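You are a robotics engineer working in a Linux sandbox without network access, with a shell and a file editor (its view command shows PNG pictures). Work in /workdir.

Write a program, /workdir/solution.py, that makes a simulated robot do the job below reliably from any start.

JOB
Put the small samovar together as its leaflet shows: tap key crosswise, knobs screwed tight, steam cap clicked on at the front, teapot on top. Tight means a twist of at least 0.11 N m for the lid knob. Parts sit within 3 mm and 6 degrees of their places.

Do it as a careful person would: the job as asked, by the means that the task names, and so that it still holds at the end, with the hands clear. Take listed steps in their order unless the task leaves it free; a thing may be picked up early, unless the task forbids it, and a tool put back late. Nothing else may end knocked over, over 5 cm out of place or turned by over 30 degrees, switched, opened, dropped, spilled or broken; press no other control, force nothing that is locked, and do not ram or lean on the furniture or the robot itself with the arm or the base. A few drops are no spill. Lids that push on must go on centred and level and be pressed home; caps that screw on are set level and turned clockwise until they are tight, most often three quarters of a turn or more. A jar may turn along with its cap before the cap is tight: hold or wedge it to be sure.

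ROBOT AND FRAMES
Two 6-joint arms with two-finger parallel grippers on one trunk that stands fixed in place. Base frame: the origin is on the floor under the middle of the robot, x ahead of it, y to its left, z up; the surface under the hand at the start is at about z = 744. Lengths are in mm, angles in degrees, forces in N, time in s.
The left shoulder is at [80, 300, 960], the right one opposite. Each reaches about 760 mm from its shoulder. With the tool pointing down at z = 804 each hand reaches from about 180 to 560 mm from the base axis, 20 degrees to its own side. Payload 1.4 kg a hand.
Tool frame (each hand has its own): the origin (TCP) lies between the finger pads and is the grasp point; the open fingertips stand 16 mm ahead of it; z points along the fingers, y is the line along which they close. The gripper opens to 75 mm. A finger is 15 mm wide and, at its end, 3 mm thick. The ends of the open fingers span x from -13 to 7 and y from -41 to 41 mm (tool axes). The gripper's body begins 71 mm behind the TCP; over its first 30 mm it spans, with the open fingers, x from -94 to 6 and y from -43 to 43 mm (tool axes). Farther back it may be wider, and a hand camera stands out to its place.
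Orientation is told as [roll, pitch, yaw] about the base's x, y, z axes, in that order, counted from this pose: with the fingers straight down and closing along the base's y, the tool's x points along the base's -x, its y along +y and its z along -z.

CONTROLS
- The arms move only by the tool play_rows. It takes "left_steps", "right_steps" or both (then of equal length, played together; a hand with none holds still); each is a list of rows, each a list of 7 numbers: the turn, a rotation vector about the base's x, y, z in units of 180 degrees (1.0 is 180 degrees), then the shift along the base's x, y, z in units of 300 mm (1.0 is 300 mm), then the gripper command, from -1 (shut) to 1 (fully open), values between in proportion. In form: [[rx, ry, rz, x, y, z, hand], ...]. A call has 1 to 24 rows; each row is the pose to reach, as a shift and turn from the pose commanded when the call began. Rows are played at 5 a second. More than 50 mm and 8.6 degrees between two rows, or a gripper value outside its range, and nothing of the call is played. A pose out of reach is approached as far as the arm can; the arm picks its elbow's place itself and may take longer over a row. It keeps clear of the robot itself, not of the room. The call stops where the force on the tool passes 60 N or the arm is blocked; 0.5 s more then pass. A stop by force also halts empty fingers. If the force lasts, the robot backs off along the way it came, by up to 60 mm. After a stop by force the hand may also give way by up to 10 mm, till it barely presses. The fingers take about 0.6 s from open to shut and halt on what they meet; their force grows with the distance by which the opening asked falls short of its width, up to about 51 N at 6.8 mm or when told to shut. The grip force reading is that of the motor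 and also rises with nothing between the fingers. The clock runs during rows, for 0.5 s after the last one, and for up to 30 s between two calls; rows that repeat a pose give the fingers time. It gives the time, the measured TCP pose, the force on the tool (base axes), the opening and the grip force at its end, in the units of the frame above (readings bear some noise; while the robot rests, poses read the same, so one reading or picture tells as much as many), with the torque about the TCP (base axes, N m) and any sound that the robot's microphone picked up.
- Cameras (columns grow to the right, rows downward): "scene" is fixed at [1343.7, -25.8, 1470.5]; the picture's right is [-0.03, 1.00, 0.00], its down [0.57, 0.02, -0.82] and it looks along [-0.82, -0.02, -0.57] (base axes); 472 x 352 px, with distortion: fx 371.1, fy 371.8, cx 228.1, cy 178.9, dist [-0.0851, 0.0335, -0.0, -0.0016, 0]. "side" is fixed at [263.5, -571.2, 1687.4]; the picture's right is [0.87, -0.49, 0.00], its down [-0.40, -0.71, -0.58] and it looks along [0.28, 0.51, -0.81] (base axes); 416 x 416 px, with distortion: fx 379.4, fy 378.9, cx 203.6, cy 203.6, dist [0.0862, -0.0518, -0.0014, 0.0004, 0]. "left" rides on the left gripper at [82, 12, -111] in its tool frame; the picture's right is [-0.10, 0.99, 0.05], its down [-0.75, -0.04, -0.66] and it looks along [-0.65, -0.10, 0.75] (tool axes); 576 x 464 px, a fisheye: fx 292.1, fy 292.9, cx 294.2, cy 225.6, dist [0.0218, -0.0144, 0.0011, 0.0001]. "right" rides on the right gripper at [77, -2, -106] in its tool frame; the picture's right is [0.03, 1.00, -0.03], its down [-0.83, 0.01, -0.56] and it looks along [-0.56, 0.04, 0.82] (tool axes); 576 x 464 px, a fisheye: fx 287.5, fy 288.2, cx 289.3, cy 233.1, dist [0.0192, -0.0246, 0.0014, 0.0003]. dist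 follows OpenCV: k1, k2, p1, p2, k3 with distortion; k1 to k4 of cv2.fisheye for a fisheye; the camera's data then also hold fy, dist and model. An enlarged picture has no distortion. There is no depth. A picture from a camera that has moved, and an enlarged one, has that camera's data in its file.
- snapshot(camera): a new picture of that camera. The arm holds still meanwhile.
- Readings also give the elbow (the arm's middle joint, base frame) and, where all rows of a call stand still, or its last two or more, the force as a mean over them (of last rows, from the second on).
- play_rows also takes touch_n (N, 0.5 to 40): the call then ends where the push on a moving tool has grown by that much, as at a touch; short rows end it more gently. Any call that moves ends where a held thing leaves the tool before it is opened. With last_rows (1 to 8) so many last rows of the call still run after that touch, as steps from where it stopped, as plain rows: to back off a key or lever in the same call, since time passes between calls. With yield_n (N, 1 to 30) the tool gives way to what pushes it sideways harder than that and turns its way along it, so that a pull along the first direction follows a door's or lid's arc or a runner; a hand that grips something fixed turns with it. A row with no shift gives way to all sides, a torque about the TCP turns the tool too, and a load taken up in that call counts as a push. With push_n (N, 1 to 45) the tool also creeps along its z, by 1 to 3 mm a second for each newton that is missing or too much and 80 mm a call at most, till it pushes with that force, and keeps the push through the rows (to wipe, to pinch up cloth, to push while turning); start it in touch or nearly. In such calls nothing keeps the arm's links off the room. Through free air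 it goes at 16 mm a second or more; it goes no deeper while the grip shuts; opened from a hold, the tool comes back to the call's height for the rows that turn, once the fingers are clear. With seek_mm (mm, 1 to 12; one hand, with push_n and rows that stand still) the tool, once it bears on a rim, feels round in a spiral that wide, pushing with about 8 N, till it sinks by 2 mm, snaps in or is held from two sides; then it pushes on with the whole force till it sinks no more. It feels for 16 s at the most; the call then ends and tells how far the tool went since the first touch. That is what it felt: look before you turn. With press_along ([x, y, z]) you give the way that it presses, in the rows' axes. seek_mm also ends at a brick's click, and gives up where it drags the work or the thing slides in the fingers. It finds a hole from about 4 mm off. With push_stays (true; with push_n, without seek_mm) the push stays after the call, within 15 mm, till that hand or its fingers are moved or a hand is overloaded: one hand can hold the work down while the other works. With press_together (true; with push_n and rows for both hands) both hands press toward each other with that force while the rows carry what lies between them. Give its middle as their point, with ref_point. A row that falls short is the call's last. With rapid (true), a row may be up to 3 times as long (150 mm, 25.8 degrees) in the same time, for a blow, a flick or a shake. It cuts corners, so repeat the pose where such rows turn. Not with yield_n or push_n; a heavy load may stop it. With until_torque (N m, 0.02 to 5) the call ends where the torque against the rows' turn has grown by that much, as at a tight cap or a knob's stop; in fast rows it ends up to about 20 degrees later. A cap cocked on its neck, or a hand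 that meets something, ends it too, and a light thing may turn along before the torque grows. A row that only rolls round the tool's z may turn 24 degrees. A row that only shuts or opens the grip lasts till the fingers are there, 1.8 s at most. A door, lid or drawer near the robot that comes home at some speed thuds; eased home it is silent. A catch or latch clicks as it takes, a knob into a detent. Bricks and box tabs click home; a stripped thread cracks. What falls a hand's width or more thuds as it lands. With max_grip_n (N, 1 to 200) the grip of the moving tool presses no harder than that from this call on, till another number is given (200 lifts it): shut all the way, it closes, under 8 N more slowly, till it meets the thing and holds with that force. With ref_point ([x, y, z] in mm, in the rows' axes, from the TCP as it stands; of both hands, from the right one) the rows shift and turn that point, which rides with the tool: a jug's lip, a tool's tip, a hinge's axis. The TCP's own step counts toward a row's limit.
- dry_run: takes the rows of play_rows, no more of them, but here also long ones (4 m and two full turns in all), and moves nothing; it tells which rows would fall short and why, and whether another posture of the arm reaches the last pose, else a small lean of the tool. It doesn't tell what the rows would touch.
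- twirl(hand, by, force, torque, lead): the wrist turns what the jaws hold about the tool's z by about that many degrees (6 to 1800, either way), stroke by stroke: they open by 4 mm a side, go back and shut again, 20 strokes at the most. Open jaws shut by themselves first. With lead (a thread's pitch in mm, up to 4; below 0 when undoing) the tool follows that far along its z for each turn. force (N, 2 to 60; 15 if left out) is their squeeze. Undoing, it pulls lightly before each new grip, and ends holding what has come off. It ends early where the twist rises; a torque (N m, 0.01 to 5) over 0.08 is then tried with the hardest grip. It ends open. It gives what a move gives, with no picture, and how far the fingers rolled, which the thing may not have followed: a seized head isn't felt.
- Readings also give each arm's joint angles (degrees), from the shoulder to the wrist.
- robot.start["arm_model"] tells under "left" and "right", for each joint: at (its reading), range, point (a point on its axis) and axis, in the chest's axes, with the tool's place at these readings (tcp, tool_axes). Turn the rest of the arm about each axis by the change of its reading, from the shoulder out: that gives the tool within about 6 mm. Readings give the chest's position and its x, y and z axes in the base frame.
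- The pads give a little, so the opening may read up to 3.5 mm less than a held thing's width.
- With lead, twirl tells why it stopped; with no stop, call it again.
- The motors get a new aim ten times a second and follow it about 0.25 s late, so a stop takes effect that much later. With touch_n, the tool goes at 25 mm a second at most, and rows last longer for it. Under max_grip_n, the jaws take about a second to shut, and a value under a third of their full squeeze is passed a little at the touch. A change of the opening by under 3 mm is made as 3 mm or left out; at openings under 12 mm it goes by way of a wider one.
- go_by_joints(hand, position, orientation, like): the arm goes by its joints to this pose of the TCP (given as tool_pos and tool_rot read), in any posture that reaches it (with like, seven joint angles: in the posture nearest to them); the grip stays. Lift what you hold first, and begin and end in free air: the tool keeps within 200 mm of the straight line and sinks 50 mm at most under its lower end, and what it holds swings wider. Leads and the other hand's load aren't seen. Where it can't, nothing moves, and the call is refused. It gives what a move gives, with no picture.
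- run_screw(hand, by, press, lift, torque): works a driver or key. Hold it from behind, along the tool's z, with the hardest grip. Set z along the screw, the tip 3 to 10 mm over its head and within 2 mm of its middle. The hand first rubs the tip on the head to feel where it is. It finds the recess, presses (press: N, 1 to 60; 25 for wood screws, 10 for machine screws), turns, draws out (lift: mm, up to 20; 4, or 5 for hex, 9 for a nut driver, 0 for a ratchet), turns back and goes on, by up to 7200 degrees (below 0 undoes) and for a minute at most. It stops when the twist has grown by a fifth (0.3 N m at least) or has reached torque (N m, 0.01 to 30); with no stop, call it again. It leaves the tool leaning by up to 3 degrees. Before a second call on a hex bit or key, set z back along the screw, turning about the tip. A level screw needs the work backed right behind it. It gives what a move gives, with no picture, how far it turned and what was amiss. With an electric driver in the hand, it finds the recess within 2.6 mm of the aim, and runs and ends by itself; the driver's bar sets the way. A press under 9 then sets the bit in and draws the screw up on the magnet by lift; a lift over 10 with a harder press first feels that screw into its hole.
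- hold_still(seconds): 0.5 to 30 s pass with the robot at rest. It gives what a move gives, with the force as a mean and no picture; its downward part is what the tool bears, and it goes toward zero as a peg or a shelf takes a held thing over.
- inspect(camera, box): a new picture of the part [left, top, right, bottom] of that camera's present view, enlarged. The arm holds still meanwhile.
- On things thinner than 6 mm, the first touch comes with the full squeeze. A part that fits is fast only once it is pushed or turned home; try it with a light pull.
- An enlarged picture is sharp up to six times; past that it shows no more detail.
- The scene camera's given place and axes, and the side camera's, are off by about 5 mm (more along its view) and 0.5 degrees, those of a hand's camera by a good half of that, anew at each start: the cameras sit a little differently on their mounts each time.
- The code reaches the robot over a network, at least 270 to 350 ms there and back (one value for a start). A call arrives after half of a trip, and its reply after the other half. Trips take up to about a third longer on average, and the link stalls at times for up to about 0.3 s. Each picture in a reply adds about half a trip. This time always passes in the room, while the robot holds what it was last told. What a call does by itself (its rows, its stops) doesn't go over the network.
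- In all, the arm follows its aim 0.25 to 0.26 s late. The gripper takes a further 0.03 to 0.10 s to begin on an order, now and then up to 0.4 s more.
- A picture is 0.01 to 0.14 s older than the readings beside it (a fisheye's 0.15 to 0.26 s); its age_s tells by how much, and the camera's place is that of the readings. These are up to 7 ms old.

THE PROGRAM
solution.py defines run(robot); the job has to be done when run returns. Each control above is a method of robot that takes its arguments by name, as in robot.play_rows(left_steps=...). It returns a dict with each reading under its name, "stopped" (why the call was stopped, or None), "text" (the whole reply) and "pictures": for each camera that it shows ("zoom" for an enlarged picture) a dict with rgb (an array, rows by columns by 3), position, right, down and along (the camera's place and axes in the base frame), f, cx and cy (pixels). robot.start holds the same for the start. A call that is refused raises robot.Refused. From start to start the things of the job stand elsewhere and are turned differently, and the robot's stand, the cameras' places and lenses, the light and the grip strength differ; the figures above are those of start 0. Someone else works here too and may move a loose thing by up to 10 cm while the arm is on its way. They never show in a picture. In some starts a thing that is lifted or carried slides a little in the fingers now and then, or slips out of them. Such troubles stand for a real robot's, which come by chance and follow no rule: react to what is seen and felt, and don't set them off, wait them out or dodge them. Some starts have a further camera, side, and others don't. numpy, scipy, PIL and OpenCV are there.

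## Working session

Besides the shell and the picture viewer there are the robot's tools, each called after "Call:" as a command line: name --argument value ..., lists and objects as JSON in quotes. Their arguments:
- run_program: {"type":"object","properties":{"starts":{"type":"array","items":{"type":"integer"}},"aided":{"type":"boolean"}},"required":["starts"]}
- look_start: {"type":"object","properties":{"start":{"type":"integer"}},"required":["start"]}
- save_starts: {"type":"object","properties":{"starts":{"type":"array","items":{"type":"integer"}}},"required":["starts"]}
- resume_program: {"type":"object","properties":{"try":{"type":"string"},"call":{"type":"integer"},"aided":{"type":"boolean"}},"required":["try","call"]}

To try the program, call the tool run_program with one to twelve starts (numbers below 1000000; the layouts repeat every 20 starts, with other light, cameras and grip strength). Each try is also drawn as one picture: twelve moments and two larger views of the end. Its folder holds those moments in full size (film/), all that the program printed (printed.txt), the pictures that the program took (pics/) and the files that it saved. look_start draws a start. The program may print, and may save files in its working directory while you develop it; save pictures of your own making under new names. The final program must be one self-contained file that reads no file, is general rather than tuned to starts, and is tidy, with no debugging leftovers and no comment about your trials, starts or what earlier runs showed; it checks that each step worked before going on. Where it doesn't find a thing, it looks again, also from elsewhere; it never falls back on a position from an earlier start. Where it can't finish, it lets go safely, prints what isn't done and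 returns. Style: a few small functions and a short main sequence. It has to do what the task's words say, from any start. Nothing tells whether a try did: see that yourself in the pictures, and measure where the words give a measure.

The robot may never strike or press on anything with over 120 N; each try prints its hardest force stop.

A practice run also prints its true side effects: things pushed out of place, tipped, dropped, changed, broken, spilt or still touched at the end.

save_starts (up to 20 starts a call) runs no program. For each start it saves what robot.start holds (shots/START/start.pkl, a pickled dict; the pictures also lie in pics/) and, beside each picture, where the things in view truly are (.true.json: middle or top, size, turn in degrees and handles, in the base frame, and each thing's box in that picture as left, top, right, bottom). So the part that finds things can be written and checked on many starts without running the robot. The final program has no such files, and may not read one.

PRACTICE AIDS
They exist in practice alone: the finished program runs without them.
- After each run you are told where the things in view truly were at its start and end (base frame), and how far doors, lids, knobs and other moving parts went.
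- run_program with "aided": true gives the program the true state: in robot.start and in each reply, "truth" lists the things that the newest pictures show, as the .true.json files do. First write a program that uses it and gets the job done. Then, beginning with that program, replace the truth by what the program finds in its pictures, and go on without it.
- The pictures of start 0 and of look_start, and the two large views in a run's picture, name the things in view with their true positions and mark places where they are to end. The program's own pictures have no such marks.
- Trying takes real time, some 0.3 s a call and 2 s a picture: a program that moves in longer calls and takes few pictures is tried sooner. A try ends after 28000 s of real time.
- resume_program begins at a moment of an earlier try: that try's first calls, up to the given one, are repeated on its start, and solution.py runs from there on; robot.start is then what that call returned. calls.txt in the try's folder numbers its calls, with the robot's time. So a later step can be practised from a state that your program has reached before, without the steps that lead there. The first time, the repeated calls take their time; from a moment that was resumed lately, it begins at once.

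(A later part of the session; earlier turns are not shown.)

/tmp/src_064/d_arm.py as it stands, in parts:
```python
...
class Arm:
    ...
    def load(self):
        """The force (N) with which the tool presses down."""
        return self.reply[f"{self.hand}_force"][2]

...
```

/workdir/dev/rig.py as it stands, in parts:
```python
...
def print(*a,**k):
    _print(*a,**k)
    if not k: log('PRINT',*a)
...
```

Call:
run_program --starts '[144,145,146,147,148,149,150,151,152,153,154,155]' --aided false

```text
start 144: the program ran to its end; ended at 2187 s after 863 calls; force stops 0; side effects: none; picture: runs/064_start144/film.png
truly, at the start (base frame, mm): small samovar middle [412.0, -231.0, 832.0], turned -101.0 degrees; tap key middle [315.0, 17.0, 772.0], turned -110.0 degrees; small samovar lid middle [461.0, 8.0, 758.0], turned -74.0 degrees; samovar crown middle [395.0, -426.0, 761.0], turned -163.0 degrees; spotted teapot middle [237.0, -468.0, 772.0], turned -39.0 degrees; spotted teapot lid middle [337.0, -542.0, 757.0], turned -96.0 degrees; lid knob middle [341.0, 126.0, 753.0], turned -49.0 degrees; lid knob middle [308.0, 65.0, 753.0], turned 78.0 degrees; steam cap middle [193.0, -379.0, 751.0], turned -151.0 degrees; teapot board middle [272.0, -463.0, 739.0], turned -109.0 degrees; samovar lid board middle [412.0, 47.0, 748.0], turned -106.0 degrees; samovar leaflet middle [652.0, -494.0, 866.0], turned -112.0 degrees; orange t-shirt middle [274.0, -757.0, 765.0], its own corners (two of the hem, then the upper outer ends) [[258.0, -835.0, 734.0], [269.0, -763.0, 734.0], [382.0, -735.0, 734.0], [186.0, -790.0, 734.0]], the middle of its top edge [318.0, -682.0, 738.0], 21% lying open
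truly, at the end (base frame, mm): small samovar middle [410.0, -222.0, 832.0], turned -102.0 degrees; tap key middle [342.0, -207.0, 828.0], turned -104.0 degrees; small samovar lid middle [442.0, -230.0, 894.0], turned -101.0 degrees; samovar crown middle [442.0, -228.0, 929.0], turned -133.0 degrees; spotted teapot middle [443.0, -231.0, 971.0], turned -100.0 degrees; spotted teapot lid middle [442.0, -230.0, 1009.0], turned -47.0 degrees; lid knob middle [452.0, -177.0, 910.0], turned 14.0 degrees; lid knob middle [432.0, -282.0, 910.0], turned -113.0 degrees; steam cap middle [395.0, -221.0, 902.0], turned -34.0 degrees; orange t-shirt middle [274.0, -757.0, 765.0], its own corners (two of the hem, then the upper outer ends) [[258.0, -835.0, 734.0], [269.0, -763.0, 734.0], [382.0, -735.0, 734.0], [186.0, -790.0, 734.0]], the middle of its top edge [318.0, -682.0, 738.0], 21% lying open; teapot board middle [272.0, -463.0, 739.0], turned -109.0 degrees
steam cap: it has not clicked on
steam cap: it has slipped out of the fingers
The samovar is put together.

start 145: the program ran to its end; ended at 2003 s after 740 calls; force stops 0; side effects: none; picture: runs/064_start145/film.png
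truly, at the start (base frame, mm): small samovar middle [511.0, -179.0, 837.0], turned -110.0 degrees; tap key middle [424.0, 63.0, 775.0], turned 172.0 degrees; small samovar lid middle [613.0, 40.0, 762.0], turned 92.0 degrees; samovar crown middle [545.0, -407.0, 765.0], turned 28.0 degrees; spotted teapot middle [452.0, -474.0, 776.0], turned -153.0 degrees; spotted teapot lid middle [602.0, -491.0, 761.0], turned -68.0 degrees; lid knob middle [450.0, 208.0, 763.0], turned 65.0 degrees; lid knob middle [435.0, 174.0, 763.0], turned 28.0 degrees; steam cap middle [371.0, -385.0, 755.0], turned -57.0 degrees; teapot board middle [479.0, -432.0, 743.0], turned -91.0 degrees; samovar lid board middle [531.0, 103.0, 752.0], turned -116.0 degrees
truly, at the end (base frame, mm): small samovar middle [450.0, -199.0, 837.0], turned -97.0 degrees; tap key middle [382.0, -191.0, 832.0], turned 84.0 degrees; small samovar lid middle [483.0, -203.0, 898.0], turned -95.0 degrees; samovar crown middle [484.0, -204.0, 933.0], turned 63.0 degrees; spotted teapot middle [482.0, -205.0, 975.0], turned -95.0 degrees; spotted teapot lid middle [481.0, -205.0, 1013.0], turned -37.0 degrees; lid knob middle [488.0, -151.0, 914.0], turned 78.0 degrees; lid knob middle [478.0, -256.0, 914.0], turned -1.0 degrees; steam cap middle [435.0, -199.0, 906.0], turned -42.0 degrees; orange t-shirt middle [509.0, -732.0, 769.0], its own corners (two of the hem, then the upper outer ends) [[505.0, -811.0, 738.0], [505.0, -738.0, 738.0], [613.0, -694.0, 738.0], [427.0, -777.0, 738.0]], the middle of its top edge [541.0, -651.0, 742.0], 21% lying open
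The samovar is put together.

start 146: the program ran to its end; ended at 1784 s after 638 calls; force stops 0; side effects: none; picture: runs/064_start146/film.png
truly, at the start (base frame, mm): small samovar middle [374.0, -15.0, 839.0], turned -76.0 degrees; tap key middle [267.0, 134.0, 768.0], turned -122.0 degrees; small samovar lid middle [431.0, 219.0, 764.0], turned -124.0 degrees; samovar crown middle [484.0, -321.0, 767.0], turned 33.0 degrees; spotted teapot middle [383.0, -265.0, 778.0], turned 28.0 degrees; spotted teapot lid middle [260.0, -286.0, 763.0], turned 178.0 degrees; lid knob middle [279.0, 307.0, 766.0], turned -146.0 degrees; lid knob middle [289.0, 241.0, 760.0], turned -81.0 degrees; steam cap middle [310.0, -227.0, 758.0], turned 56.0 degrees; samovar lid board middle [355.0, 246.0, 754.0], turned -94.0 degrees; teapot board middle [392.0, -264.0, 745.0], turned -89.0 degrees
truly, at the end (base frame, mm): small samovar middle [374.0, -15.0, 839.0], turned -76.0 degrees; tap key middle [307.0, -32.0, 834.0], turned -76.0 degrees; small samovar lid middle [407.0, -8.0, 900.0], turned -76.0 degrees; samovar crown middle [484.0, -321.0, 767.0], turned 33.0 degrees; spotted teapot middle [383.0, -265.0, 778.0], turned 28.0 degrees; spotted teapot lid middle [260.0, -286.0, 763.0], turned 178.0 degrees; lid knob middle [357.0, 247.0, 766.0], turned -106.0 degrees; lid knob middle [292.0, 241.0, 759.0], turned 8.0 degrees; steam cap middle [310.0, -227.0, 758.0], turned 56.0 degrees; orange t-shirt middle [465.0, -557.0, 771.0], its own corners (two of the hem, then the upper outer ends) [[474.0, -636.0, 741.0], [461.0, -564.0, 740.0], [560.0, -502.0, 740.0], [391.0, -616.0, 740.0]], the middle of its top edge [482.0, -472.0, 744.0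], 21% lying open
lid knob 1: it is not to be seen from close by
lid knob 1: it is not where it was
lid knob 1: it is not where it was
lid knob 1: it is nowhere to be seen
lid knob 1: it is not to be seen from close by
lid knob 1: it is not to be seen from close by
lid knob 1: it is not where it was
lid knob 1: it is nowhere to be seen
lid knob 1: it is nowhere to be seen
lid knob 1: it is nowhere to be seen
Giving up: it is nowhere to be seen
Not done: lid knob 1, lid knob 2, steam cap, crown, teapot, teapot lid

start 147: the program ran to its end; ended at 1999 s after 744 calls; force stops 0; side effects: none; picture: runs/064_start147/film.png
truly, at the start (base frame, mm): small samovar middle [367.0, -39.0, 843.0], turned -79.0 degrees; tap key middle [324.0, 175.0, 781.0], turned 24.0 degrees; small samovar lid middle [478.0, 247.0, 768.0], turned -15.0 degrees; samovar crown middle [479.0, -227.0, 771.0], turned -111.0 degrees; spotted teapot middle [355.0, -268.0, 782.0], turned -103.0 degrees; spotted teapot lid middle [498.0, -299.0, 767.0], turned -90.0 degrees; lid knob middle [329.0, 312.0, 764.0], turned -44.0 degrees; lid knob middle [308.0, 262.0, 770.0], turned 151.0 degrees; steam cap middle [317.0, -190.0, 762.0], turned 83.0 degrees; teapot board middle [389.0, -263.0, 749.0], turned -89.0 degrees; orange t-shirt middle [453.0, -548.0, 775.0], its own corners (two of the hem, then the upper outer ends) [[460.0, -627.0, 745.0], [450.0, -556.0, 744.0], [551.0, -497.0, 744.0], [378.0, -605.0, 744.0]], the middle of its top edge [474.0, -464.0, 748.0], 21% lying open; samovar lid board middle [393.0, 258.0, 758.0], turned -89.0 degrees; samovar leaflet middle [728.0, -192.0, 876.0], turned -102.0 degrees
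truly, at the end (base frame, mm): small samovar middle [367.0, -38.0, 843.0], turned -79.0 degrees; tap key middle [299.0, -51.0, 838.0], turned -78.0 degrees; small samovar lid middle [398.0, -31.0, 904.0], turned -78.0 degrees; samovar crown middle [398.0, -32.0, 939.0], turned -80.0 degrees; spotted teapot middle [398.0, -30.0, 981.0], turned -78.0 degrees; spotted teapot lid middle [398.0, -31.0, 1019.0], turned -52.0 degrees; lid knob middle [409.0, -83.0, 920.0], turned -175.0 degrees; lid knob middle [387.0, 21.0, 920.0], turned 153.0 degrees; steam cap middle [351.0, -41.0, 912.0], turned 76.0 degrees; orange t-shirt middle [453.0, -548.0, 775.0], its own corners (two of the hem, then the upper outer ends) [[460.0, -627.0, 745.0], [450.0, -556.0, 744.0], [551.0, -497.0, 744.0], [378.0, -605.0, 744.0]], the middle of its top edge [474.0, -464.0, 748.0], 21% lying open
The samovar is put together.

start 148: the program ran to its end; ended at 2074 s after 789 calls; force stops 0; side effects: none; picture: runs/064_start148/film.png
truly, at the start (base frame, mm): small samovar middle [459.0, -144.0, 830.0], turned -79.0 degrees; tap key middle [332.0, 97.0, 768.0], turned 34.0 degrees; small samovar lid middle [500.0, 194.0, 755.0], turned 166.0 degrees; samovar crown middle [500.0, -348.0, 758.0], turned -93.0 degrees; spotted teapot middle [376.0, -357.0, 769.0], turned 16.0 degrees; spotted teapot lid middle [497.0, -424.0, 754.0], turned 83.0 degrees; lid knob middle [364.0, 253.0, 757.0], turned 129.0 degrees; lid knob middle [358.0, 165.0, 751.0], turned 8.0 degrees; steam cap middle [328.0, -279.0, 749.0], turned -76.0 degrees; samovar lid board middle [439.0, 178.0, 745.0], turned -94.0 degrees; teapot board middle [379.0, -358.0, 736.0], turned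 -107.0 degrees
truly, at the end (base frame, mm): small samovar middle [458.0, -143.0, 830.0], turned -81.0 degrees; tap key middle [389.0, -154.0, 825.0], turned -80.0 degrees; small samovar lid middle [491.0, -137.0, 891.0], turned -81.0 degrees; samovar crown middle [491.0, -137.0, 926.0], turned -68.0 degrees; spotted teapot middle [490.0, -136.0, 968.0], turned -81.0 degrees; spotted teapot lid middle [489.0, -136.0, 1006.0], turned 122.0 degrees; lid knob middle [483.0, -85.0, 907.0], turned 96.0 degrees; lid knob middle [499.0, -189.0, 907.0], turned -82.0 degrees; steam cap middle [443.0, -144.0, 899.0], turned -67.0 degrees; orange t-shirt middle [410.0, -655.0, 762.0], its own corners (two of the hem, then the upper outer ends) [[406.0, -734.0, 732.0], [405.0, -662.0, 732.0], [514.0, -618.0, 731.0], [327.0, -701.0, 731.0]], the middle of its top edge [442.0, -575.0, 735.0], 21% lying open; teapot board middle [380.0, -358.0, 736.0], turned -107.0 degrees
The samovar is put together.

start 149: the program ran to its end; ended at 1875 s after 705 calls; force stops 0; side effects: none; picture: runs/064_start149/film.png
truly, at the start (base frame, mm): small samovar middle [391.0, -86.0, 830.0], turned 90.0 degrees; tap key middle [325.0, 96.0, 768.0], turned 100.0 degrees; small samovar lid middle [503.0, 169.0, 755.0], turned 69.0 degrees; samovar crown middle [404.0, -325.0, 758.0], turned -111.0 degrees; spotted teapot middle [276.0, -352.0, 769.0], turned -111.0 degrees; spotted teapot lid middle [396.0, -402.0, 754.0], turned -123.0 degrees; lid knob middle [348.0, 232.0, 751.0], turned -57.0 degrees; lid knob middle [334.0, 192.0, 757.0], turned -90.0 degrees; steam cap middle [221.0, -250.0, 749.0], turned 23.0 degrees; teapot board middle [296.0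, -349.0, 736.0], turned -103.0 degrees; samovar lid board middle [424.0, 161.0, 745.0], turned -103.0 degrees; samovar leaflet middle [689.0, -312.0, 863.0], turned -96.0 degrees
truly, at the end (base frame, mm): small samovar middle [396.0, -76.0, 830.0], turned 93.0 degrees; tap key middle [466.0, -73.0, 825.0], turned 93.0 degrees; small samovar lid middle [363.0, -78.0, 891.0], turned 92.0 degrees; samovar crown middle [362.0, -78.0, 926.0], turned -65.0 degrees; spotted teapot middle [363.0, -77.0, 968.0], turned 91.0 degrees; spotted teapot lid middle [363.0, -77.0, 1006.0], turned -68.0 degrees; lid knob middle [364.0, -131.0, 907.0], turned -141.0 degrees; lid knob middle [361.0, -25.0, 907.0], turned -90.0 degrees; steam cap middle [410.0, -76.0, 899.0], turned 12.0 degrees; orange t-shirt middle [300.0, -628.0, 762.0], its own corners (two of the hem, then the upper outer ends) [[287.0, -706.0, 732.0], [294.0, -634.0, 732.0], [407.0, -602.0, 731.0], [213.0, -664.0, 731.0]], the middle of its top edge [340.0, -551.0, 735.0], 21% lying open; teapot board middle [296.0, -349.0, 736.0], turned -103.0 degrees
lid knob 1: it is not where it was
The samovar is put together.

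start 150: the program ran to its end; ended at 2007 s after 760 calls; force stops 0; side effects: none; picture: runs/064_start150/film.png
truly, at the start (base frame, mm): small samovar middle [492.0, 29.0, 837.0], turned -108.0 degrees; tap key middle [383.0, 254.0, 776.0], turned 68.0 degrees; small samovar lid middle [579.0, 259.0, 763.0], turned 62.0 degrees; samovar crown middle [498.0, -242.0, 766.0], turned 140.0 degrees; spotted teapot middle [408.0, -214.0, 777.0], turned 96.0 degrees; spotted teapot lid middle [361.0, -340.0, 762.0], turned 100.0 degrees; lid knob middle [362.0, 374.0, 758.0], turned 21.0 degrees; lid knob middle [366.0, 298.0, 758.0], turned -2.0 degrees; steam cap middle [314.0, -214.0, 756.0], turned -171.0 degrees; teapot board middle [429.0, -254.0, 744.0], turned -80.0 degrees; orange t-shirt middle [506.0, -504.0, 770.0], its own corners (two of the hem, then the upper outer ends) [[509.0, -584.0, 739.0], [502.0, -511.0, 739.0], [606.0, -458.0, 739.0], [428.0, -557.0, 739.0]], the middle of its top edge [531.0, -421.0, 743.0], 21% lying open; samovar lid board middle [478.0, 287.0, 753.0], turned -90.0 degrees; samovar leaflet middle [757.0, -105.0, 871.0], turned -92.0 degrees
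truly, at the end (base frame, mm): small samovar middle [492.0, 29.0, 837.0], turned -108.0 degrees; tap key middle [426.0, 50.0, 833.0], turned 73.0 degrees; small samovar lid middle [523.0, 20.0, 899.0], turned -109.0 degrees; samovar crown middle [524.0, 19.0, 934.0], turned 149.0 degrees; spotted teapot middle [523.0, 21.0, 976.0], turned -108.0 degrees; spotted teapot lid middle [523.0, 21.0, 1014.0], turned -180.0 degrees; lid knob middle [505.0, -30.0, 915.0], turned -152.0 degrees; lid knob middle [540.0, 70.0, 915.0], turned 75.0 degrees; steam cap middle [477.0, 36.0, 907.0], turned -141.0 degrees; orange t-shirt middle [506.0, -504.0, 770.0], its own corners (two of the hem, then the upper outer ends) [[509.0, -584.0, 739.0], [502.0, -511.0, 739.0], [606.0, -458.0, 739.0], [428.0, -557.0, 739.0]], the middle of its top edge [531.0, -421.0, 743.0], 21% lying open
The samovar is put together.

start 151: the program ran to its end; ended at 1957 s after 706 calls; force stops 0; side effects: none; picture: runs/064_start151/film.png
truly, at the start (base frame, mm): small samovar middle [499.0, -144.0, 843.0], turned -106.0 degrees; tap key middle [377.0, 41.0, 781.0], turned 44.0 degrees; small samovar lid middle [544.0, 117.0, 768.0], turned -157.0 degrees; samovar crown middle [494.0, -345.0, 771.0], turned -59.0 degrees; spotted teapot middle [410.0, -407.0, 782.0], turned -92.0 degrees; spotted teapot lid middle [539.0, -448.0, 767.0], turned 148.0 degrees; lid knob middle [370.0, 199.0, 770.0], turned 131.0 degrees; lid knob middle [386.0, 136.0, 770.0], turned 93.0 degrees; steam cap middle [355.0, -326.0, 762.0], turned 34.0 degrees; teapot board middle [435.0, -395.0, 749.0], turned -86.0 degrees; samovar lid board middle [462.0, 102.0, 758.0], turned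 -103.0 degrees; orange t-shirt middle [516.0, -670.0, 775.0], its own corners (two of the hem, then the upper outer ends) [[520.0, -749.0, 745.0], [512.0, -677.0, 745.0], [616.0, -622.0, 744.0], [439.0, -724.0, 744.0]], the middle of its top edge [540.0, -587.0, 748.0], 21% lying open
truly, at the end (base frame, mm): small samovar middle [497.0, -142.0, 843.0], turned -106.0 degrees; tap key middle [431.0, -123.0, 838.0], turned 74.0 degrees; small samovar lid middle [528.0, -150.0, 904.0], turned -105.0 degrees; samovar crown middle [528.0, -151.0, 939.0], turned -23.0 degrees; spotted teapot middle [527.0, -153.0, 981.0], turned -104.0 degrees; spotted teapot lid middle [529.0, -152.0, 1019.0], turned -176.0 degrees; lid knob middle [514.0, -201.0, 920.0], turned 93.0 degrees; lid knob middle [541.0, -99.0, 920.0], turned 67.0 degrees; steam cap middle [481.0, -138.0, 912.0], turned 46.0 degrees; orange t-shirt middle [516.0, -670.0, 775.0], its own corners (two of the hem, then the upper outer ends) [[520.0, -749.0, 745.0], [512.0, -677.0, 745.0], [616.0, -622.0, 744.0], [439.0, -724.0, 744.0]], the middle of its top edge [540.0, -587.0, 748.0], 21% lying open
The samovar is put together.

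start 152: the program ran to its end; ended at 2011 s after 740 calls; force stops 0; side effects: none; picture: runs/064_start152/film.png
truly, at the start (base frame, mm): small samovar middle [466.0, -224.0, 839.0], turned -90.0 degrees; tap key middle [402.0, -57.0, 778.0], turned 59.0 degrees; small samovar lid middle [615.0, -53.0, 765.0], turned -166.0 degrees; samovar crown middle [558.0, -496.0, 768.0], turned 74.0 degrees; spotted teapot middle [419.0, -495.0, 779.0], turned -122.0 degrees; spotted teapot lid middle [487.0, -427.0, 764.0], turned 154.0 degrees; lid knob middle [428.0, 78.0, 760.0], turned 80.0 degrees; lid knob middle [454.0, 11.0, 766.0], turned -121.0 degrees; steam cap middle [387.0, -374.0, 758.0], turned 58.0 degrees; teapot board middle [435.0, -479.0, 746.0], turned -129.0 degrees
truly, at the end (base frame, mm): small samovar middle [468.0, -222.0, 839.0], turned -88.0 degrees; tap key middle [398.0, -225.0, 835.0], turned 89.0 degrees; small samovar lid middle [500.0, -220.0, 901.0], turned -88.0 degrees; samovar crown middle [499.0, -222.0, 936.0], turned 123.0 degrees; spotted teapot middle [500.0, -221.0, 978.0], turned -88.0 degrees; spotted teapot lid middle [500.0, -221.0, 1016.0], turned -180.0 degrees; lid knob middle [498.0, -168.0, 917.0], turned 109.0 degrees; lid knob middle [502.0, -273.0, 917.0], turned -135.0 degrees; steam cap middle [452.0, -222.0, 909.0], turned 72.0 degrees; orange t-shirt middle [404.0, -754.0, 772.0], its own corners (two of the hem, then the upper outer ends) [[391.0, -832.0, 741.0], [399.0, -760.0, 741.0], [511.0, -727.0, 741.0], [317.0, -790.0, 741.0]], the middle of its top edge [444.0, -677.0, 745.0], 21% lying open; teapot board middle [435.0, -479.0, 746.0], turned -129.0 degrees
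The samovar is put together.

start 153: the program ran to its end; ended at 2025 s after 741 calls; force stops 0; side effects: none; picture: runs/064_start153/film.png
truly, at the start (base frame, mm): small samovar middle [402.0, 95.0, 843.0], turned -97.0 degrees; tap key middle [300.0, 275.0, 781.0], turned 84.0 degrees; small samovar lid middle [496.0, 378.0, 768.0], turned 166.0 degrees; samovar crown middle [496.0, -115.0, 771.0], turned 99.0 degrees; spotted teapot middle [427.0, -165.0, 782.0], turned 143.0 degrees; spotted teapot lid middle [525.0, -187.0, 767.0], turned -113.0 degrees; lid knob middle [288.0, 442.0, 764.0], turned -172.0 degrees; lid knob middle [294.0, 359.0, 764.0], turned -154.0 degrees; steam cap middle [343.0, -96.0, 762.0], turned 175.0 degrees; teapot board middle [436.0, -153.0, 749.0], turned -82.0 degrees; orange t-shirt middle [522.0, -428.0, 775.0], its own corners (two of the hem, then the upper outer ends) [[535.0, -506.0, 745.0], [519.0, -435.0, 745.0], [615.0, -368.0, 744.0], [452.0, -491.0, 744.0]], the middle of its top edge [536.0, -342.0, 748.0], 21% lying open; samovar lid board middle [374.0, 373.0, 758.0], turned -79.0 degrees; samovar leaflet middle [755.0, -75.0, 876.0], turned -78.0 degrees
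truly, at the end (base frame, mm): small samovar middle [402.0, 97.0, 843.0], turned -99.0 degrees; tap key middle [333.0, 108.0, 838.0], turned 80.0 degrees; small samovar lid middle [435.0, 91.0, 904.0], turned -99.0 degrees; samovar crown middle [435.0, 92.0, 939.0], turned 91.0 degrees; spotted teapot middle [434.0, 91.0, 981.0], turned -98.0 degrees; spotted teapot lid middle [433.0, 90.0, 1019.0], turned -77.0 degrees; lid knob middle [427.0, 39.0, 920.0], turned -169.0 degrees; lid knob middle [443.0, 144.0, 920.0], turned 168.0 degrees; steam cap middle [388.0, 99.0, 912.0], turned -137.0 degrees; samovar lid board middle [399.0, 383.0, 758.0], turned -79.0 degrees
lid knob 2: the fingers have met something
lid knob 2: the fingers have met something
The samovar is put together.

start 154: the program ran to its end; ended at 2000 s after 767 calls; force stops 0; side effects: none; picture: runs/064_start154/film.png
truly, at the start (base frame, mm): small samovar middle [388.0, -85.0, 835.0], turned -98.0 degrees; tap key middle [296.0, 127.0, 774.0], turned 140.0 degrees; small samovar lid middle [453.0, 208.0, 761.0], turned -144.0 degrees; samovar crown middle [494.0, -296.0, 764.0], turned 6.0 degrees; spotted teapot middle [377.0, -338.0, 775.0], turned 174.0 degrees; spotted teapot lid middle [490.0, -439.0, 760.0], turned -6.0 degrees; lid knob middle [287.0, 247.0, 762.0], turned -36.0 degrees; lid knob middle [295.0, 173.0, 762.0], turned -72.0 degrees; steam cap middle [279.0, -309.0, 754.0], turned 153.0 degrees; samovar lid board middle [376.0, 189.0, 751.0], turned -85.0 degrees; teapot board middle [373.0, -370.0, 742.0], turned -85.0 degrees
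truly, at the end (base frame, mm): small samovar middle [452.0, -129.0, 835.0], turned -97.0 degrees; tap key middle [383.0, -121.0, 830.0], turned 83.0 degrees; small samovar lid middle [484.0, -133.0, 897.0], turned -95.0 degrees; samovar crown middle [484.0, -134.0, 932.0], turned -26.0 degrees; spotted teapot middle [482.0, -135.0, 974.0], turned -95.0 degrees; spotted teapot lid middle [482.0, -135.0, 1012.0], turned 33.0 degrees; lid knob middle [478.0, -186.0, 912.0], turned -78.0 degrees; lid knob middle [489.0, -80.0, 912.0], turned -102.0 degrees; steam cap middle [436.0, -129.0, 904.0], turned -154.0 degrees; orange t-shirt middle [440.0, -640.0, 767.0], its own corners (two of the hem, then the upper outer ends) [[443.0, -720.0, 737.0], [436.0, -647.0, 737.0], [539.0, -593.0, 737.0], [362.0, -694.0, 737.0]], the middle of its top edge [463.0, -557.0, 741.0], 21% lying open; teapot board middle [373.0, -370.0, 742.0], turned -85.0 degrees
tap key: the samovar is not where it was
The samovar is put together.

start 155: the program ran to its end; ended at 2164 s after 770 calls; force stops 0; side effects: none; picture: runs/064_start155/film.png
truly, at the start (base frame, mm): small samovar middle [435.0, 30.0, 848.0], turned -85.0 degrees; tap key middle [275.0, 298.0, 786.0], turned -109.0 degrees; small samovar lid middle [456.0, 344.0, 773.0], turned 109.0 degrees; samovar crown middle [498.0, -205.0, 776.0], turned -52.0 degrees; spotted teapot middle [387.0, -202.0, 787.0], turned -25.0 degrees; spotted teapot lid middle [304.0, -236.0, 772.0], turned 170.0 degrees; lid knob middle [274.0, 416.0, 775.0], turned -151.0 degrees; lid knob middle [283.0, 361.0, 775.0], turned -25.0 degrees; steam cap middle [303.0, -167.0, 767.0], turned 26.0 degrees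; samovar lid board middle [380.0, 330.0, 763.0], turned -92.0 degrees; teapot board middle [412.0, -201.0, 754.0], turned -92.0 degrees; orange t-shirt middle [485.0, -494.0, 780.0], its own corners (two of the hem, then the upper outer ends) [[495.0, -572.0, 750.0], [482.0, -501.0, 750.0], [581.0, -438.0, 749.0], [412.0, -553.0, 749.0]], the middle of its top edge [503.0, -409.0, 753.0], 21% lying open; samovar leaflet middle [730.0, -116.0, 881.0], turned -74.0 degrees
truly, at the end (base frame, mm): small samovar middle [435.0, 30.0, 848.0], turned -86.0 degrees; tap key middle [365.0, 25.0, 843.0], turned -86.0 degrees; small samovar lid middle [466.0, 33.0, 909.0], turned -87.0 degrees; samovar crown middle [467.0, 33.0, 944.0], turned -47.0 degrees; spotted teapot middle [467.0, 32.0, 986.0], turned -85.0 degrees; spotted teapot lid middle [468.0, 32.0, 1024.0], turned -160.0 degrees; lid knob middle [463.0, 86.0, 925.0], turned 106.0 degrees; lid knob middle [469.0, -20.0, 925.0], turned -145.0 degrees; steam cap middle [418.0, 30.0, 917.0], turned 37.0 degrees; orange t-shirt middle [485.0, -494.0, 780.0], its own corners (two of the hem, then the upper outer ends) [[495.0, -572.0, 750.0], [482.0, -501.0, 750.0], [581.0, -438.0, 749.0], [412.0, -553.0, 749.0]], the middle of its top edge [503.0, -409.0, 753.0], 21% lying open
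tap key: it is not where it was
The samovar is put together.
```

View /workdir/runs/064_start146/film.png

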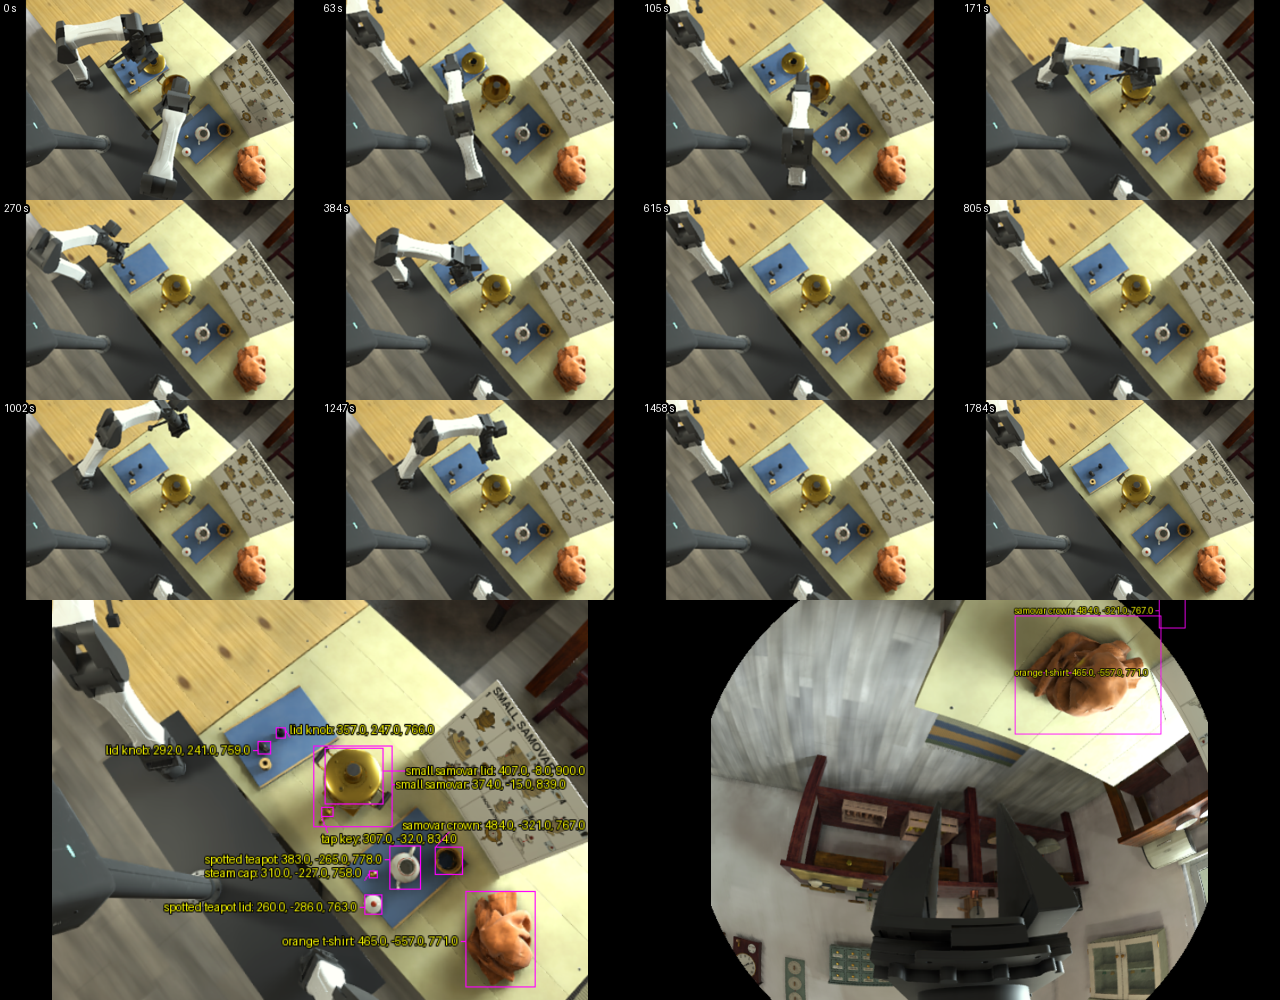

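```bash
cd /workdir; ls runs/064_start146/pics | grep -v json | tr '\n' ' ' | cut -c1-2500; cat tools/pp.py; cat tools/raw.py | head -30
```

```text
000_left.png 000_right.png 000_scene.png 000_side.png 001_left.png 002_zoom.png 003_right.png 004_zoom.png 010_zoom.png 011_zoom.png 012_zoom.png 013_zoom.png 015_zoom.png 016_zoom.png 017_zoom.png 018_zoom.png 019_zoom.png 020_zoom.png 021_zoom.png 025_zoom.png 027_zoom.png 031_zoom.png 035_zoom.png 041_zoom.png 044_zoom.png 045_zoom.png 046_zoom.png 049_zoom.png 050_zoom.png 051_zoom.png 070_zoom.png 071_zoom.png 076_zoom.png 079_zoom.png 082_zoom.png 086_zoom.png 093_zoom.png 095_zoom.png 096_zoom.png 097_zoom.png 101_zoom.png 102_zoom.png 103_zoom.png 135_zoom.png 136_zoom.png 140_zoom.png 143_zoom.png 150_zoom.png 151_zoom.png 152_zoom.png 154_zoom.png 155_zoom.png 156_zoom.png 157_zoom.png 158_zoom.png 159_zoom.png 160_zoom.png 161_zoom.png 162_zoom.png 167_zoom.png 168_zoom.png 169_zoom.png 175_zoom.png 176_zoom.png 177_zoom.png 178_zoom.png 179_zoom.png 180_zoom.png 181_zoom.png 182_zoom.png 183_zoom.png 184_zoom.png 185_zoom.png 187_zoom.png 188_zoom.png 189_zoom.png 191_zoom.png 193_zoom.png 196_zoom.png 198_zoom.png 199_zoom.png 200_zoom.png 205_zoom.png 206_zoom.png 207_zoom.png 208_zoom.png 209_zoom.png 210_zoom.png 211_zoom.png 212_zoom.png 213_zoom.png 214_zoom.png 215_zoom.png 216_zoom.png 217_zoom.png 220_zoom.png 222_zoom.png 224_zoom.png 227_zoom.png 229_zoom.png 231_zoom.png 233_zoom.png 235_zoom.png 238_zoom.png 240_zoom.png 242_zoom.png 244_zoom.png 246_zoom.png 249_zoom.png 251_zoom.png 253_zoom.png 256_zoom.png 260_zoom.png 262_zoom.png 265_zoom.png 267_zoom.png 271_zoom.png 273_zoom.png 275_zoom.png 278_zoom.png 282_zoom.png 284_zoom.png 286_zoom.png 288_zoom.png 291_zoom.png 294_zoom.png 296_zoom.png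 299_zoom.png 303_zoom.png 304_zoom.png 305_zoom.png 306_zoom.png 308_zoom.png 309_zoom.png 310_zoom.png 311_zoom.png 312_zoom.png 313_zoom.png 314_zoom.png 315_zoom.png 316_zoom.png 318_zoom.png 320_zoom.png 322_zoom.png 325_zoom.png 328_zoom.png 334_zoom.png 335_zoom.png 336_zoom.png 337_zoom.png 338_zoom.png 339_zoom.png 340_zoom.png 341_zoom.png 342_zoom.png 343_zoom.png 344_zoom.png 345_zoom.png 347_zoom.png 349_zoom.png 352_zoom.png 358_zoom.png 359_zoom.png 360_zoom.png 361_zoom.png 362_zoom.png 364_zoom.png 365_zoom.png 366_zoom.png 367_zoom.png 368_zoom.png 369_zoom.png 370_zoom.png 371_zoom.png 372_zoom.png 374_zoom.png 375_zoom.png 376_zoom.png 383_zoom.png 384_zoom.png 385_zoom.png 386_zoom.png 387_zoom.png 388_zoom.png 389_zoom.png 390_zoom.png 391_zoom.png 392_zoom.png 393_zoom.png 394_zoom.png 395_zoom.png 396_zoom.png 3
"""pp.py [sSIZE] run:n,n : the program's own pictures of a plain run"""
import sys,cv2,json,numpy as np
sys.path.insert(0,'/workdir/dev')
from vis import tile
ims=[]; size=400
for a in sys.argv[1:]:
    if a[0]=='s': size=int(a[1:]); continue
    run,ns=a.split(':')
    for n in ns.split(','):
        p=f'/workdir/runs/{run.replace("_","_start")}/pics/{int(n):03d}_zoom'; im=cv2.imread(p+'.png')[...,::-1]; j=json.load(open(p+'.json'))
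        k=size/max(im.shape[:2]); im=cv2.resize(im,None,fx=k,fy=k,interpolation=cv2.INTER_AREA)
        if j['down'][2]>0: im=im[::-1,::-1]
        im=im.copy(); cv2.putText(im,n,(4,16),0,.55,(255,255,0),2); ims.append(im); print(n,j['position'],np.round(j['along'],2),np.round(j['down'],2))
tile(ims,'/tmp/o.jpg',min(1600//size,len(ims)),1)
import sys,cv2,pickle,numpy as np
sys.path.insert(0,'/workdir/dev')
from vis import tile
ims=[]; size=600; crop=1.; cols=3
for a in sys.argv[1:]:
    if a[0]=='s': size=int(a[1:]); cols=max(1,1600//size); continue
    if a[0]=='c': crop=float(a[1:]); continue
    run,ns=a.split(':'); ns=[int(n) for n in ns.split(',')]
    f=open(f'/workdir/runs/{run.replace("_","_start")}/log.pks','rb')
    while 1:
        try: e=pickle.load(f)
        except EOFError: break
        if 'pic' in e and e['n'] in ns:
            im=cv2.imdecode(e['pic']['rgb'],1); h,w=im.shape[:2]; r=int(min(h,w)*crop/2)
            im=im[h//2-r:h//2+r,w//2-r:w//2+r]
            if e['cam'] in('left','right'): im=im[::-1,::-1]
            ims.append(cv2.resize(im,(size,size),interpolation=cv2.INTER_CUBIC))
tile(ims,'/tmp/o.jpg',min(cols,len(ims)),1)
```

```bash
cd /workdir; python tools/pp.py s320 064_146:140,143,150,151,152,167,168,169,175,176,177,187,188,189,191,193,196,198,199,200
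```

```text
140 [222.9, 429.1, 920.3] [ 0.39 -0.75 -0.53] [ 0.2  -0.5   0.84]
143 [222.9, 422.7, 870.1] [ 0.39 -0.75 -0.53] [ 0.21 -0.49  0.85]
150 [165.7, -204.1, 1852.4] [ 0.16  0.2  -0.97] [-0.6  -0.76 -0.25]
151 [165.7, -204.1, 1852.4] [ 0.16  0.2  -0.97] [-0.6  -0.76 -0.25]
152 [1078.2, -268.1, 1462.8] [-0.78  0.2  -0.6 ] [ 0.58 -0.15 -0.8 ]
167 [249.6, 146.7, 863.5] [ 0.25  0.96 -0.15] [0.02 0.15 0.99]
168 [249.6, 146.7, 863.5] [ 0.25  0.96 -0.15] [0.02 0.15 0.99]
169 [249.6, 146.7, 863.5] [ 0.25  0.96 -0.15] [0.02 0.15 0.99]
175 [165.7, -204.1, 1852.4] [ 0.16  0.2  -0.97] [-0.6  -0.76 -0.25]
176 [165.7, -204.1, 1852.4] [ 0.16  0.2  -0.97] [-0.6  -0.76 -0.25]
177 [1078.2, -268.1, 1462.8] [-0.78  0.2  -0.6 ] [ 0.58 -0.15 -0.8 ]
187 [1078.2, -268.1, 1462.8] [-0.78  0.2  -0.6 ] [ 0.58 -0.15 -0.8 ]
188 [165.7, -204.1, 1852.4] [ 0.16  0.2  -0.97] [-0.6  -0.76 -0.25]
189 [1078.2, -268.1, 1462.8] [-0.78  0.2  -0.6 ] [ 0.58 -0.15 -0.8 ]
191 [329.5, 364.8, 1025.6] [ 0.01 -0.55 -0.84] [ 0.03 -0.84  0.55]
193 [212.9, 320.8, 1030.2] [ 0.24 -0.33 -0.91] [ 0.6  -0.69  0.41]
196 [355.8, 235.9, 1025.2] [-0.22 -0.49 -0.84] [-0.32 -0.78  0.54]
198 [226.4, 333.8, 865.3] [ 0.79 -0.54 -0.29] [ 0.18 -0.24  0.95]
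199 [226.4, 333.8, 865.3] [ 0.79 -0.54 -0.29] [ 0.18 -0.24  0.95]
200 [226.4, 333.8, 865.3] [ 0.79 -0.54 -0.29] [ 0.18 -0.24  0.95]
```

View /tmp/o.jpg

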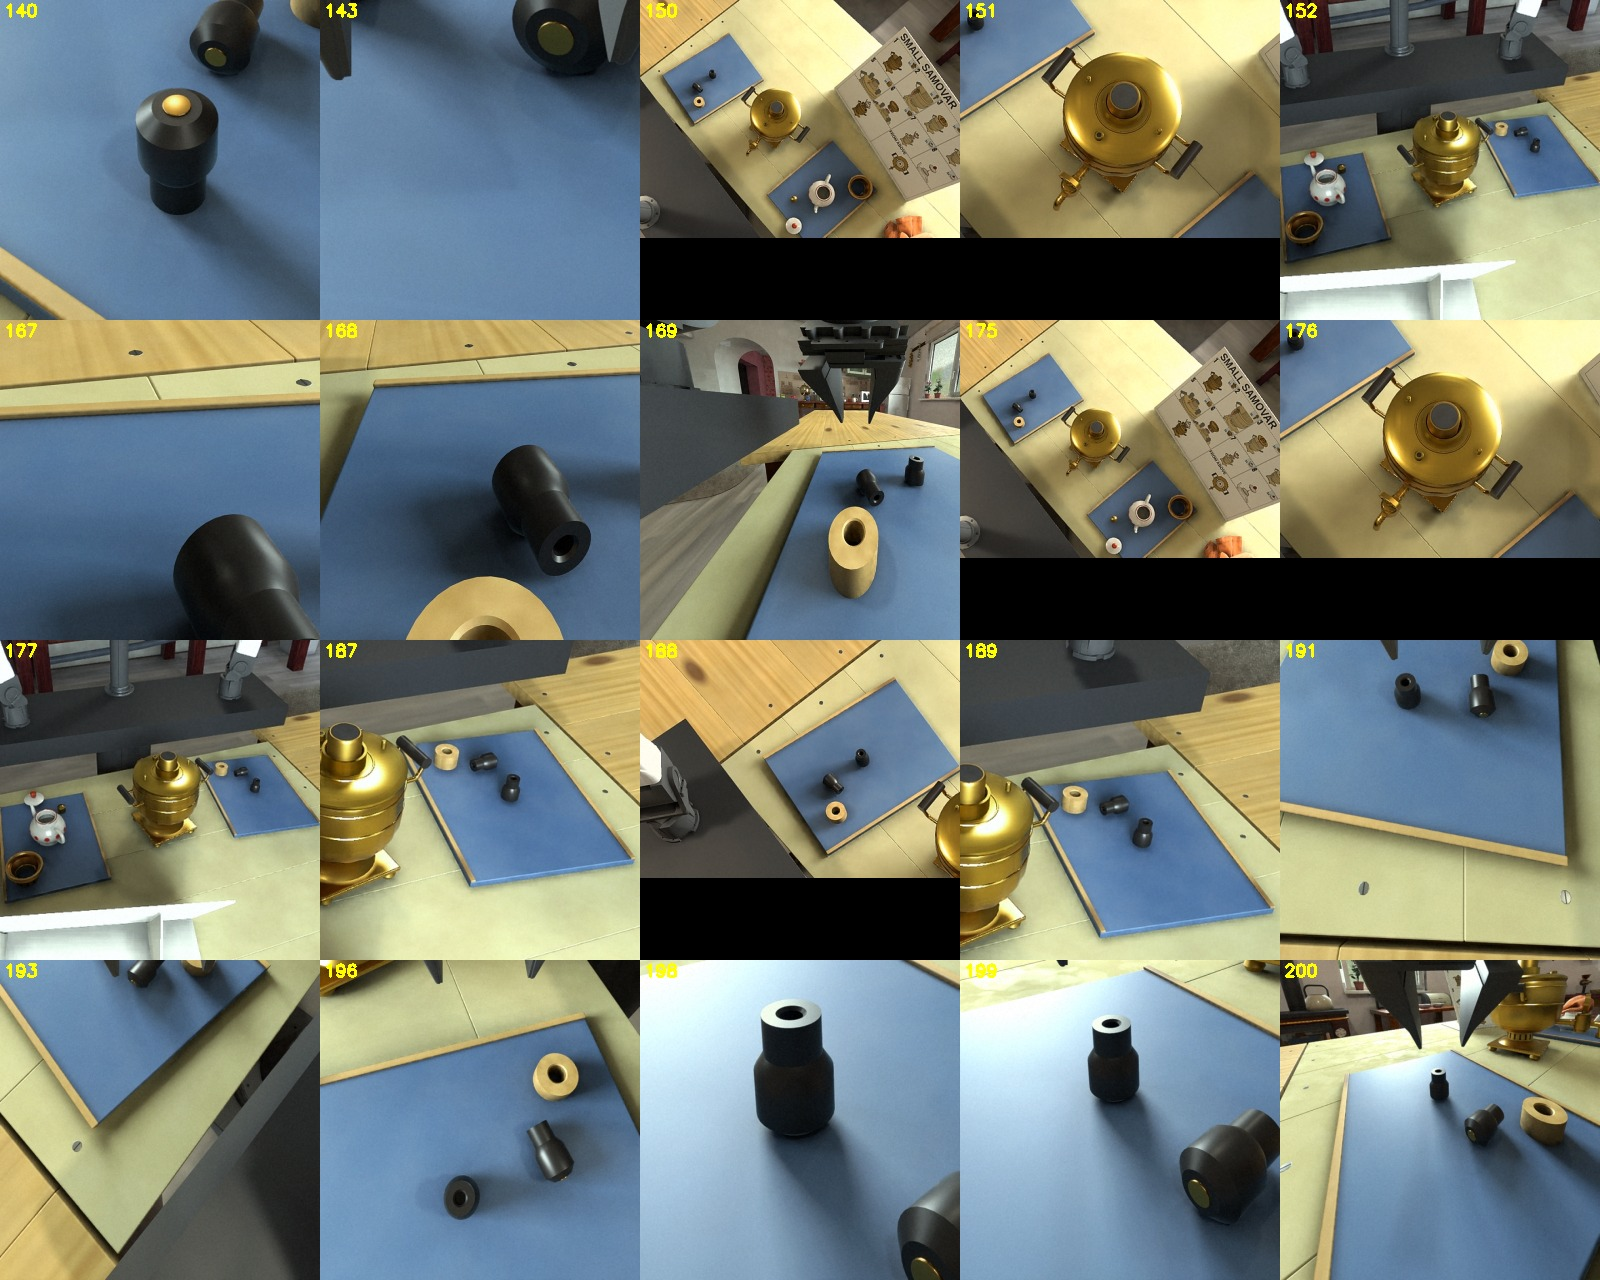

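```bash
cd /workdir; python - <<'E'
import glob,json,collections
c=collections.defaultdict(collections.Counter); n=0
for d in glob.glob('shots/*'):
    fs=glob.glob(d+'/pics/*scene*.true.json')+glob.glob(d+'/*scene*.true.json')
    if not fs: continue
    n+=1; j=json.load(open(fs[0])); L=j if isinstance(j,list) else j.get('things',j)
    if n==1: print(str(L)[:700])
    for t in L:
        if isinstance(t,dict): c[t['name']][str([round(v) for k,v in t.items() if 'tilt' in k or 'tip' in k])]+=1
print(n); [print(k,dict(v)) for k,v in c.items()]
E
cat dev/t_survey.py | head -40; echo ----; cat dev/replay.py; echo ----; for f in dev/r3.py dev/r8.py; do echo $f; cat $f; done; cat dev/proxy.py
```

```text
[{'name': 'small samovar', 'centre': [460.0, 107.0, 837.0], 'size': [211.0, 205.0, 199.0], 'yaw': -90.0, 'tilt': 0, 'foot_top_z': [738.0, 937.0], 'box': [197, 136, 276, 205]}, {'name': 'tap key', 'centre': [342.0, 247.0, 775.0], 'size': [32.0, 19.0, 58.0], 'yaw': 42.0, 'tilt': 0, 'foot_top_z': [746.0, 804.0], 'box': [273, 123, 282, 132]}, {'name': 'small samovar lid', 'centre': [443.0, 376.0, 762.0], 'size': [141.0, 141.0, 32.0], 'yaw': 47.0, 'tilt': 0, 'foot_top_z': [746.0, 778.0], 'box': [299, 135, 345, 181]}, {'name': 'samovar crown', 'centre': [597.0, -61.0, 765.0], 'size': [72.0, 72.0, 38.0], 'yaw': -136.0, 'tilt': 0, 'foot_top_z': [746.0, 784.0], 'box': [170, 211, 195, 236]}, {'name': 
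60
small samovar {'[0]': 60}
tap key {'[0]': 57, '[101]': 1, '[117]': 1, '[121]': 1}
small samovar lid {'[0]': 60}
samovar crown {'[0]': 60}
spotted teapot {'[0]': 60}
spotted teapot lid {'[0]': 60}
lid knob {'[90]': 51, '[0]': 69}
steam cap {'[0]': 60}
teapot board {'[0]': 60}
orange t-shirt {'[]': 34}
samovar lid board {'[0]': 56}
samovar leaflet {'[0]': 22}


from proxy import Proxy
def run(robot):
    robot=Proxy(robot); tr={t['name']:t for t in robot.truth}
    arms=[Arm(robot,h) for h in HANDS]
    for a in arms:
        robot.tag='fingers'; a.look(apply(a.pose,[0,0,0]),55)
        A=a.pose; up=aimed(heading(A[:3,3]-a.base),25,[*A[:2,3],1060])
        park=aimed(65*a.side,25,[230,300*a.side+a.side*330,1060])
        path=glide([A,up,aimed(30*a.side,25,[370,480*a.side,1060]),park],a.base); print(posture(a.base,path)[0].min().round(),a.follow(path,45),gap(a.pose,park).round(1))
    for c in ('scene','side'):
        robot.tag='all'; lens=Lens(robot.snapshot(camera=c)['pictures'][c]); tr.update({t['name']:t for t in robot.truth})
        for n,r in (('small samovar',140),('samovar lid board',200),('teapot board',200)):
            robot.tag=n
            if n in tr: enlarge(robot,c,lens,apply(inv(lens.pose),tr[n]['centre']),r)
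----
import os; os.environ['OPENBLAS_NUM_THREADS']='1'
import sys,glob,time; sys.path[:0]=['/workdir/dev','/workdir']
os.makedirs('/tmp/rp',exist_ok=True); os.chdir('/tmp/rp')
import solution as S
from solution import *
from vis import tile
S.save_fit=lambda *a:None; S.log=lambda *a:None
def entries(path):
    with open(path,'rb') as f:
        while 1:
            try: yield pickle.load(f)
            except (EOFError,pickle.UnpicklingError): return
def dec(p): return {**p,'rgb':cv2.imdecode(p['rgb'],1)}
class Fake:
    n=0; truth=None
    def note(s,e): pass
    def snapshot(s,camera): return {'pictures':{camera:dec(s.snaps[camera])}}
    def inspect(s,**k): s.last=s.queue.pop(0) if s.queue else s.last; return {'pictures':{'zoom':dec(s.last)}}
Arm.find_fingers=lambda s:None
def cases(runs,pick=lambda c:True):
    for f in sorted(sum((glob.glob(f'/workdir/runs/{r.replace("_","_start")}{"" if "_" in r else "*"}/log.pks') for r in runs),[])):
        R=Fake(); R.snaps={}; pics=[]; b=None
        for e in entries(f):
            R.truth=e.get('truth') or R.truth
            if e['call']=='snapshot': R.snaps[e['cam']]=e['pic']; R.start={**e['st'],'pictures':{}}
            if e['call']=='inspect': pics=pics[-5:]+[e]
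            if e['call']=='case':
                k=HANDS.index(e['hand']); e['thing']=e['args'][0] if e['fn']!='see_held' else e['before']['arms'][k]['held']
                e['id']=f.split('/')[3].replace('start','')+':%d'%e['after']['n']; e['seated']=e['before']['things'][e['thing']]['seated']
                if not pick(e): continue
                RIG.robot=R; b=b or Bench(R); N=restore(b,e['before']); R.queue=[p['pic'] for p in pics if p['n']>e['before']['n']]
                t=time.process_time()
                e['fit']=getattr(S,e['fn'])(b,b.arms[k],*[N[a] if isinstance(a,str) else a for a in e['args']],**e['kw'])
                e['time']=time.process_time()-t; e['last']=RIG.last; e['b']=b; e['arm']=b.arms[k]; e['obj']=N[e['thing']]; e['truth']=R.truth
                yield e
def overlay(e,k=0,size=500):
    pics,shape,T=e['last']; im=M.draw(pics[k],[(shape,T)],size=size); cv2.putText(im,'%s %.2f'%(e['id'],e['fit'].match),(4,16),0,.55,(255,255,0),2); return im
if __name__=='__main__':
    G={}
    for e in cases(sys.argv[1].split(','),eval('lambda c:'+(sys.argv[2] if len(sys.argv)>2 else 'True'))):
        G.setdefault((e['fn'],e['thing'].rstrip('12 '),e['seated']),[]).append((e['match'],e['fit'].match,e['time'],e['id']))
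    for k,v in sorted(G.items()):
        a=np.array([x[:3] for x in v]); print(*k,len(v),'old %.3f new %.3f t %.1f'%tuple(a.mean(0)),'worst',*['%s %.2f'%(x[3],x[1]) for x in sorted(v,key=lambda x:x[1])[:3]])
----
dev/r3.py
def run(robot):
    b,_=begin(robot,'/workdir/runs/033_start62/cp_303.pkl'); k=b.knobs[0]; RIG.patience=1
    try:
        for a in b.arms: withdraw(b,a)
        k.disturbs=[b.lid]
        persist(b,k)
        draw_closer(b)
    except Exception: log(traceback.format_exc()); raise
    finish(b)
dev/r8.py
_sight=sight_samovar
def sight_samovar(b,look):
    if b.body.pose is None and isinstance(look,partial): return Fit(np.eye(4))
    f=_sight(b,look); log('sight %.2f'%f.match,err(b.body,f.pose)); save_fit('sight','samovar',f); return f
def run(robot):
    RIG.patience=2
    trial(robot,['tap key'])
import pickle, cv2, numpy as np
class Proxy:
    """Logs every call; pictures are kept as JPEG."""
    def __init__(s,robot): s.r=robot; s.start=robot.start; s.Refused=robot.Refused; s.st=robot.start; s.tag=''; s.f=open('log.pks','wb'); s.n=0; s.truth=robot.start.get('truth'); s.extra=None
    def __getattr__(s,name):
        def call(**k):
            r=getattr(s.r,name)(**k); s.n+=1
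            if 'left_tool_pos' in r: s.st=r
            if r.get('truth'): s.truth=r['truth']
            e=dict(call=name,args=k,n=s.n,name=s.tag,cam=k.get('camera'),text=r.get('text'),truth=r.get('truth'),st={a:b for a,b in s.st.items() if a not in('pictures','arm_model','truth')})
            for d in (r.get('pictures') or {}).values():
                e['pic']={**d,'rgb':cv2.imencode('.jpg',d['rgb'],[1,96,cv2.IMWRITE_JPEG_SAMPLING_FACTOR,cv2.IMWRITE_JPEG_SAMPLING_FACTOR_444])[1]}
            s.note(e); return r
        return call
    def note(s,e): pickle.dump(e,s.f); s.f.flush()
def read_log(path):
    out=[]
    with open(path,'rb') as f:
        while 1:
            try: e=pickle.load(f)
            except (EOFError,pickle.UnpicklingError): return out
            if 'pic' in e: e['pic']['rgb']=cv2.imdecode(e['pic']['rgb'],1)
            out.append(e)
```

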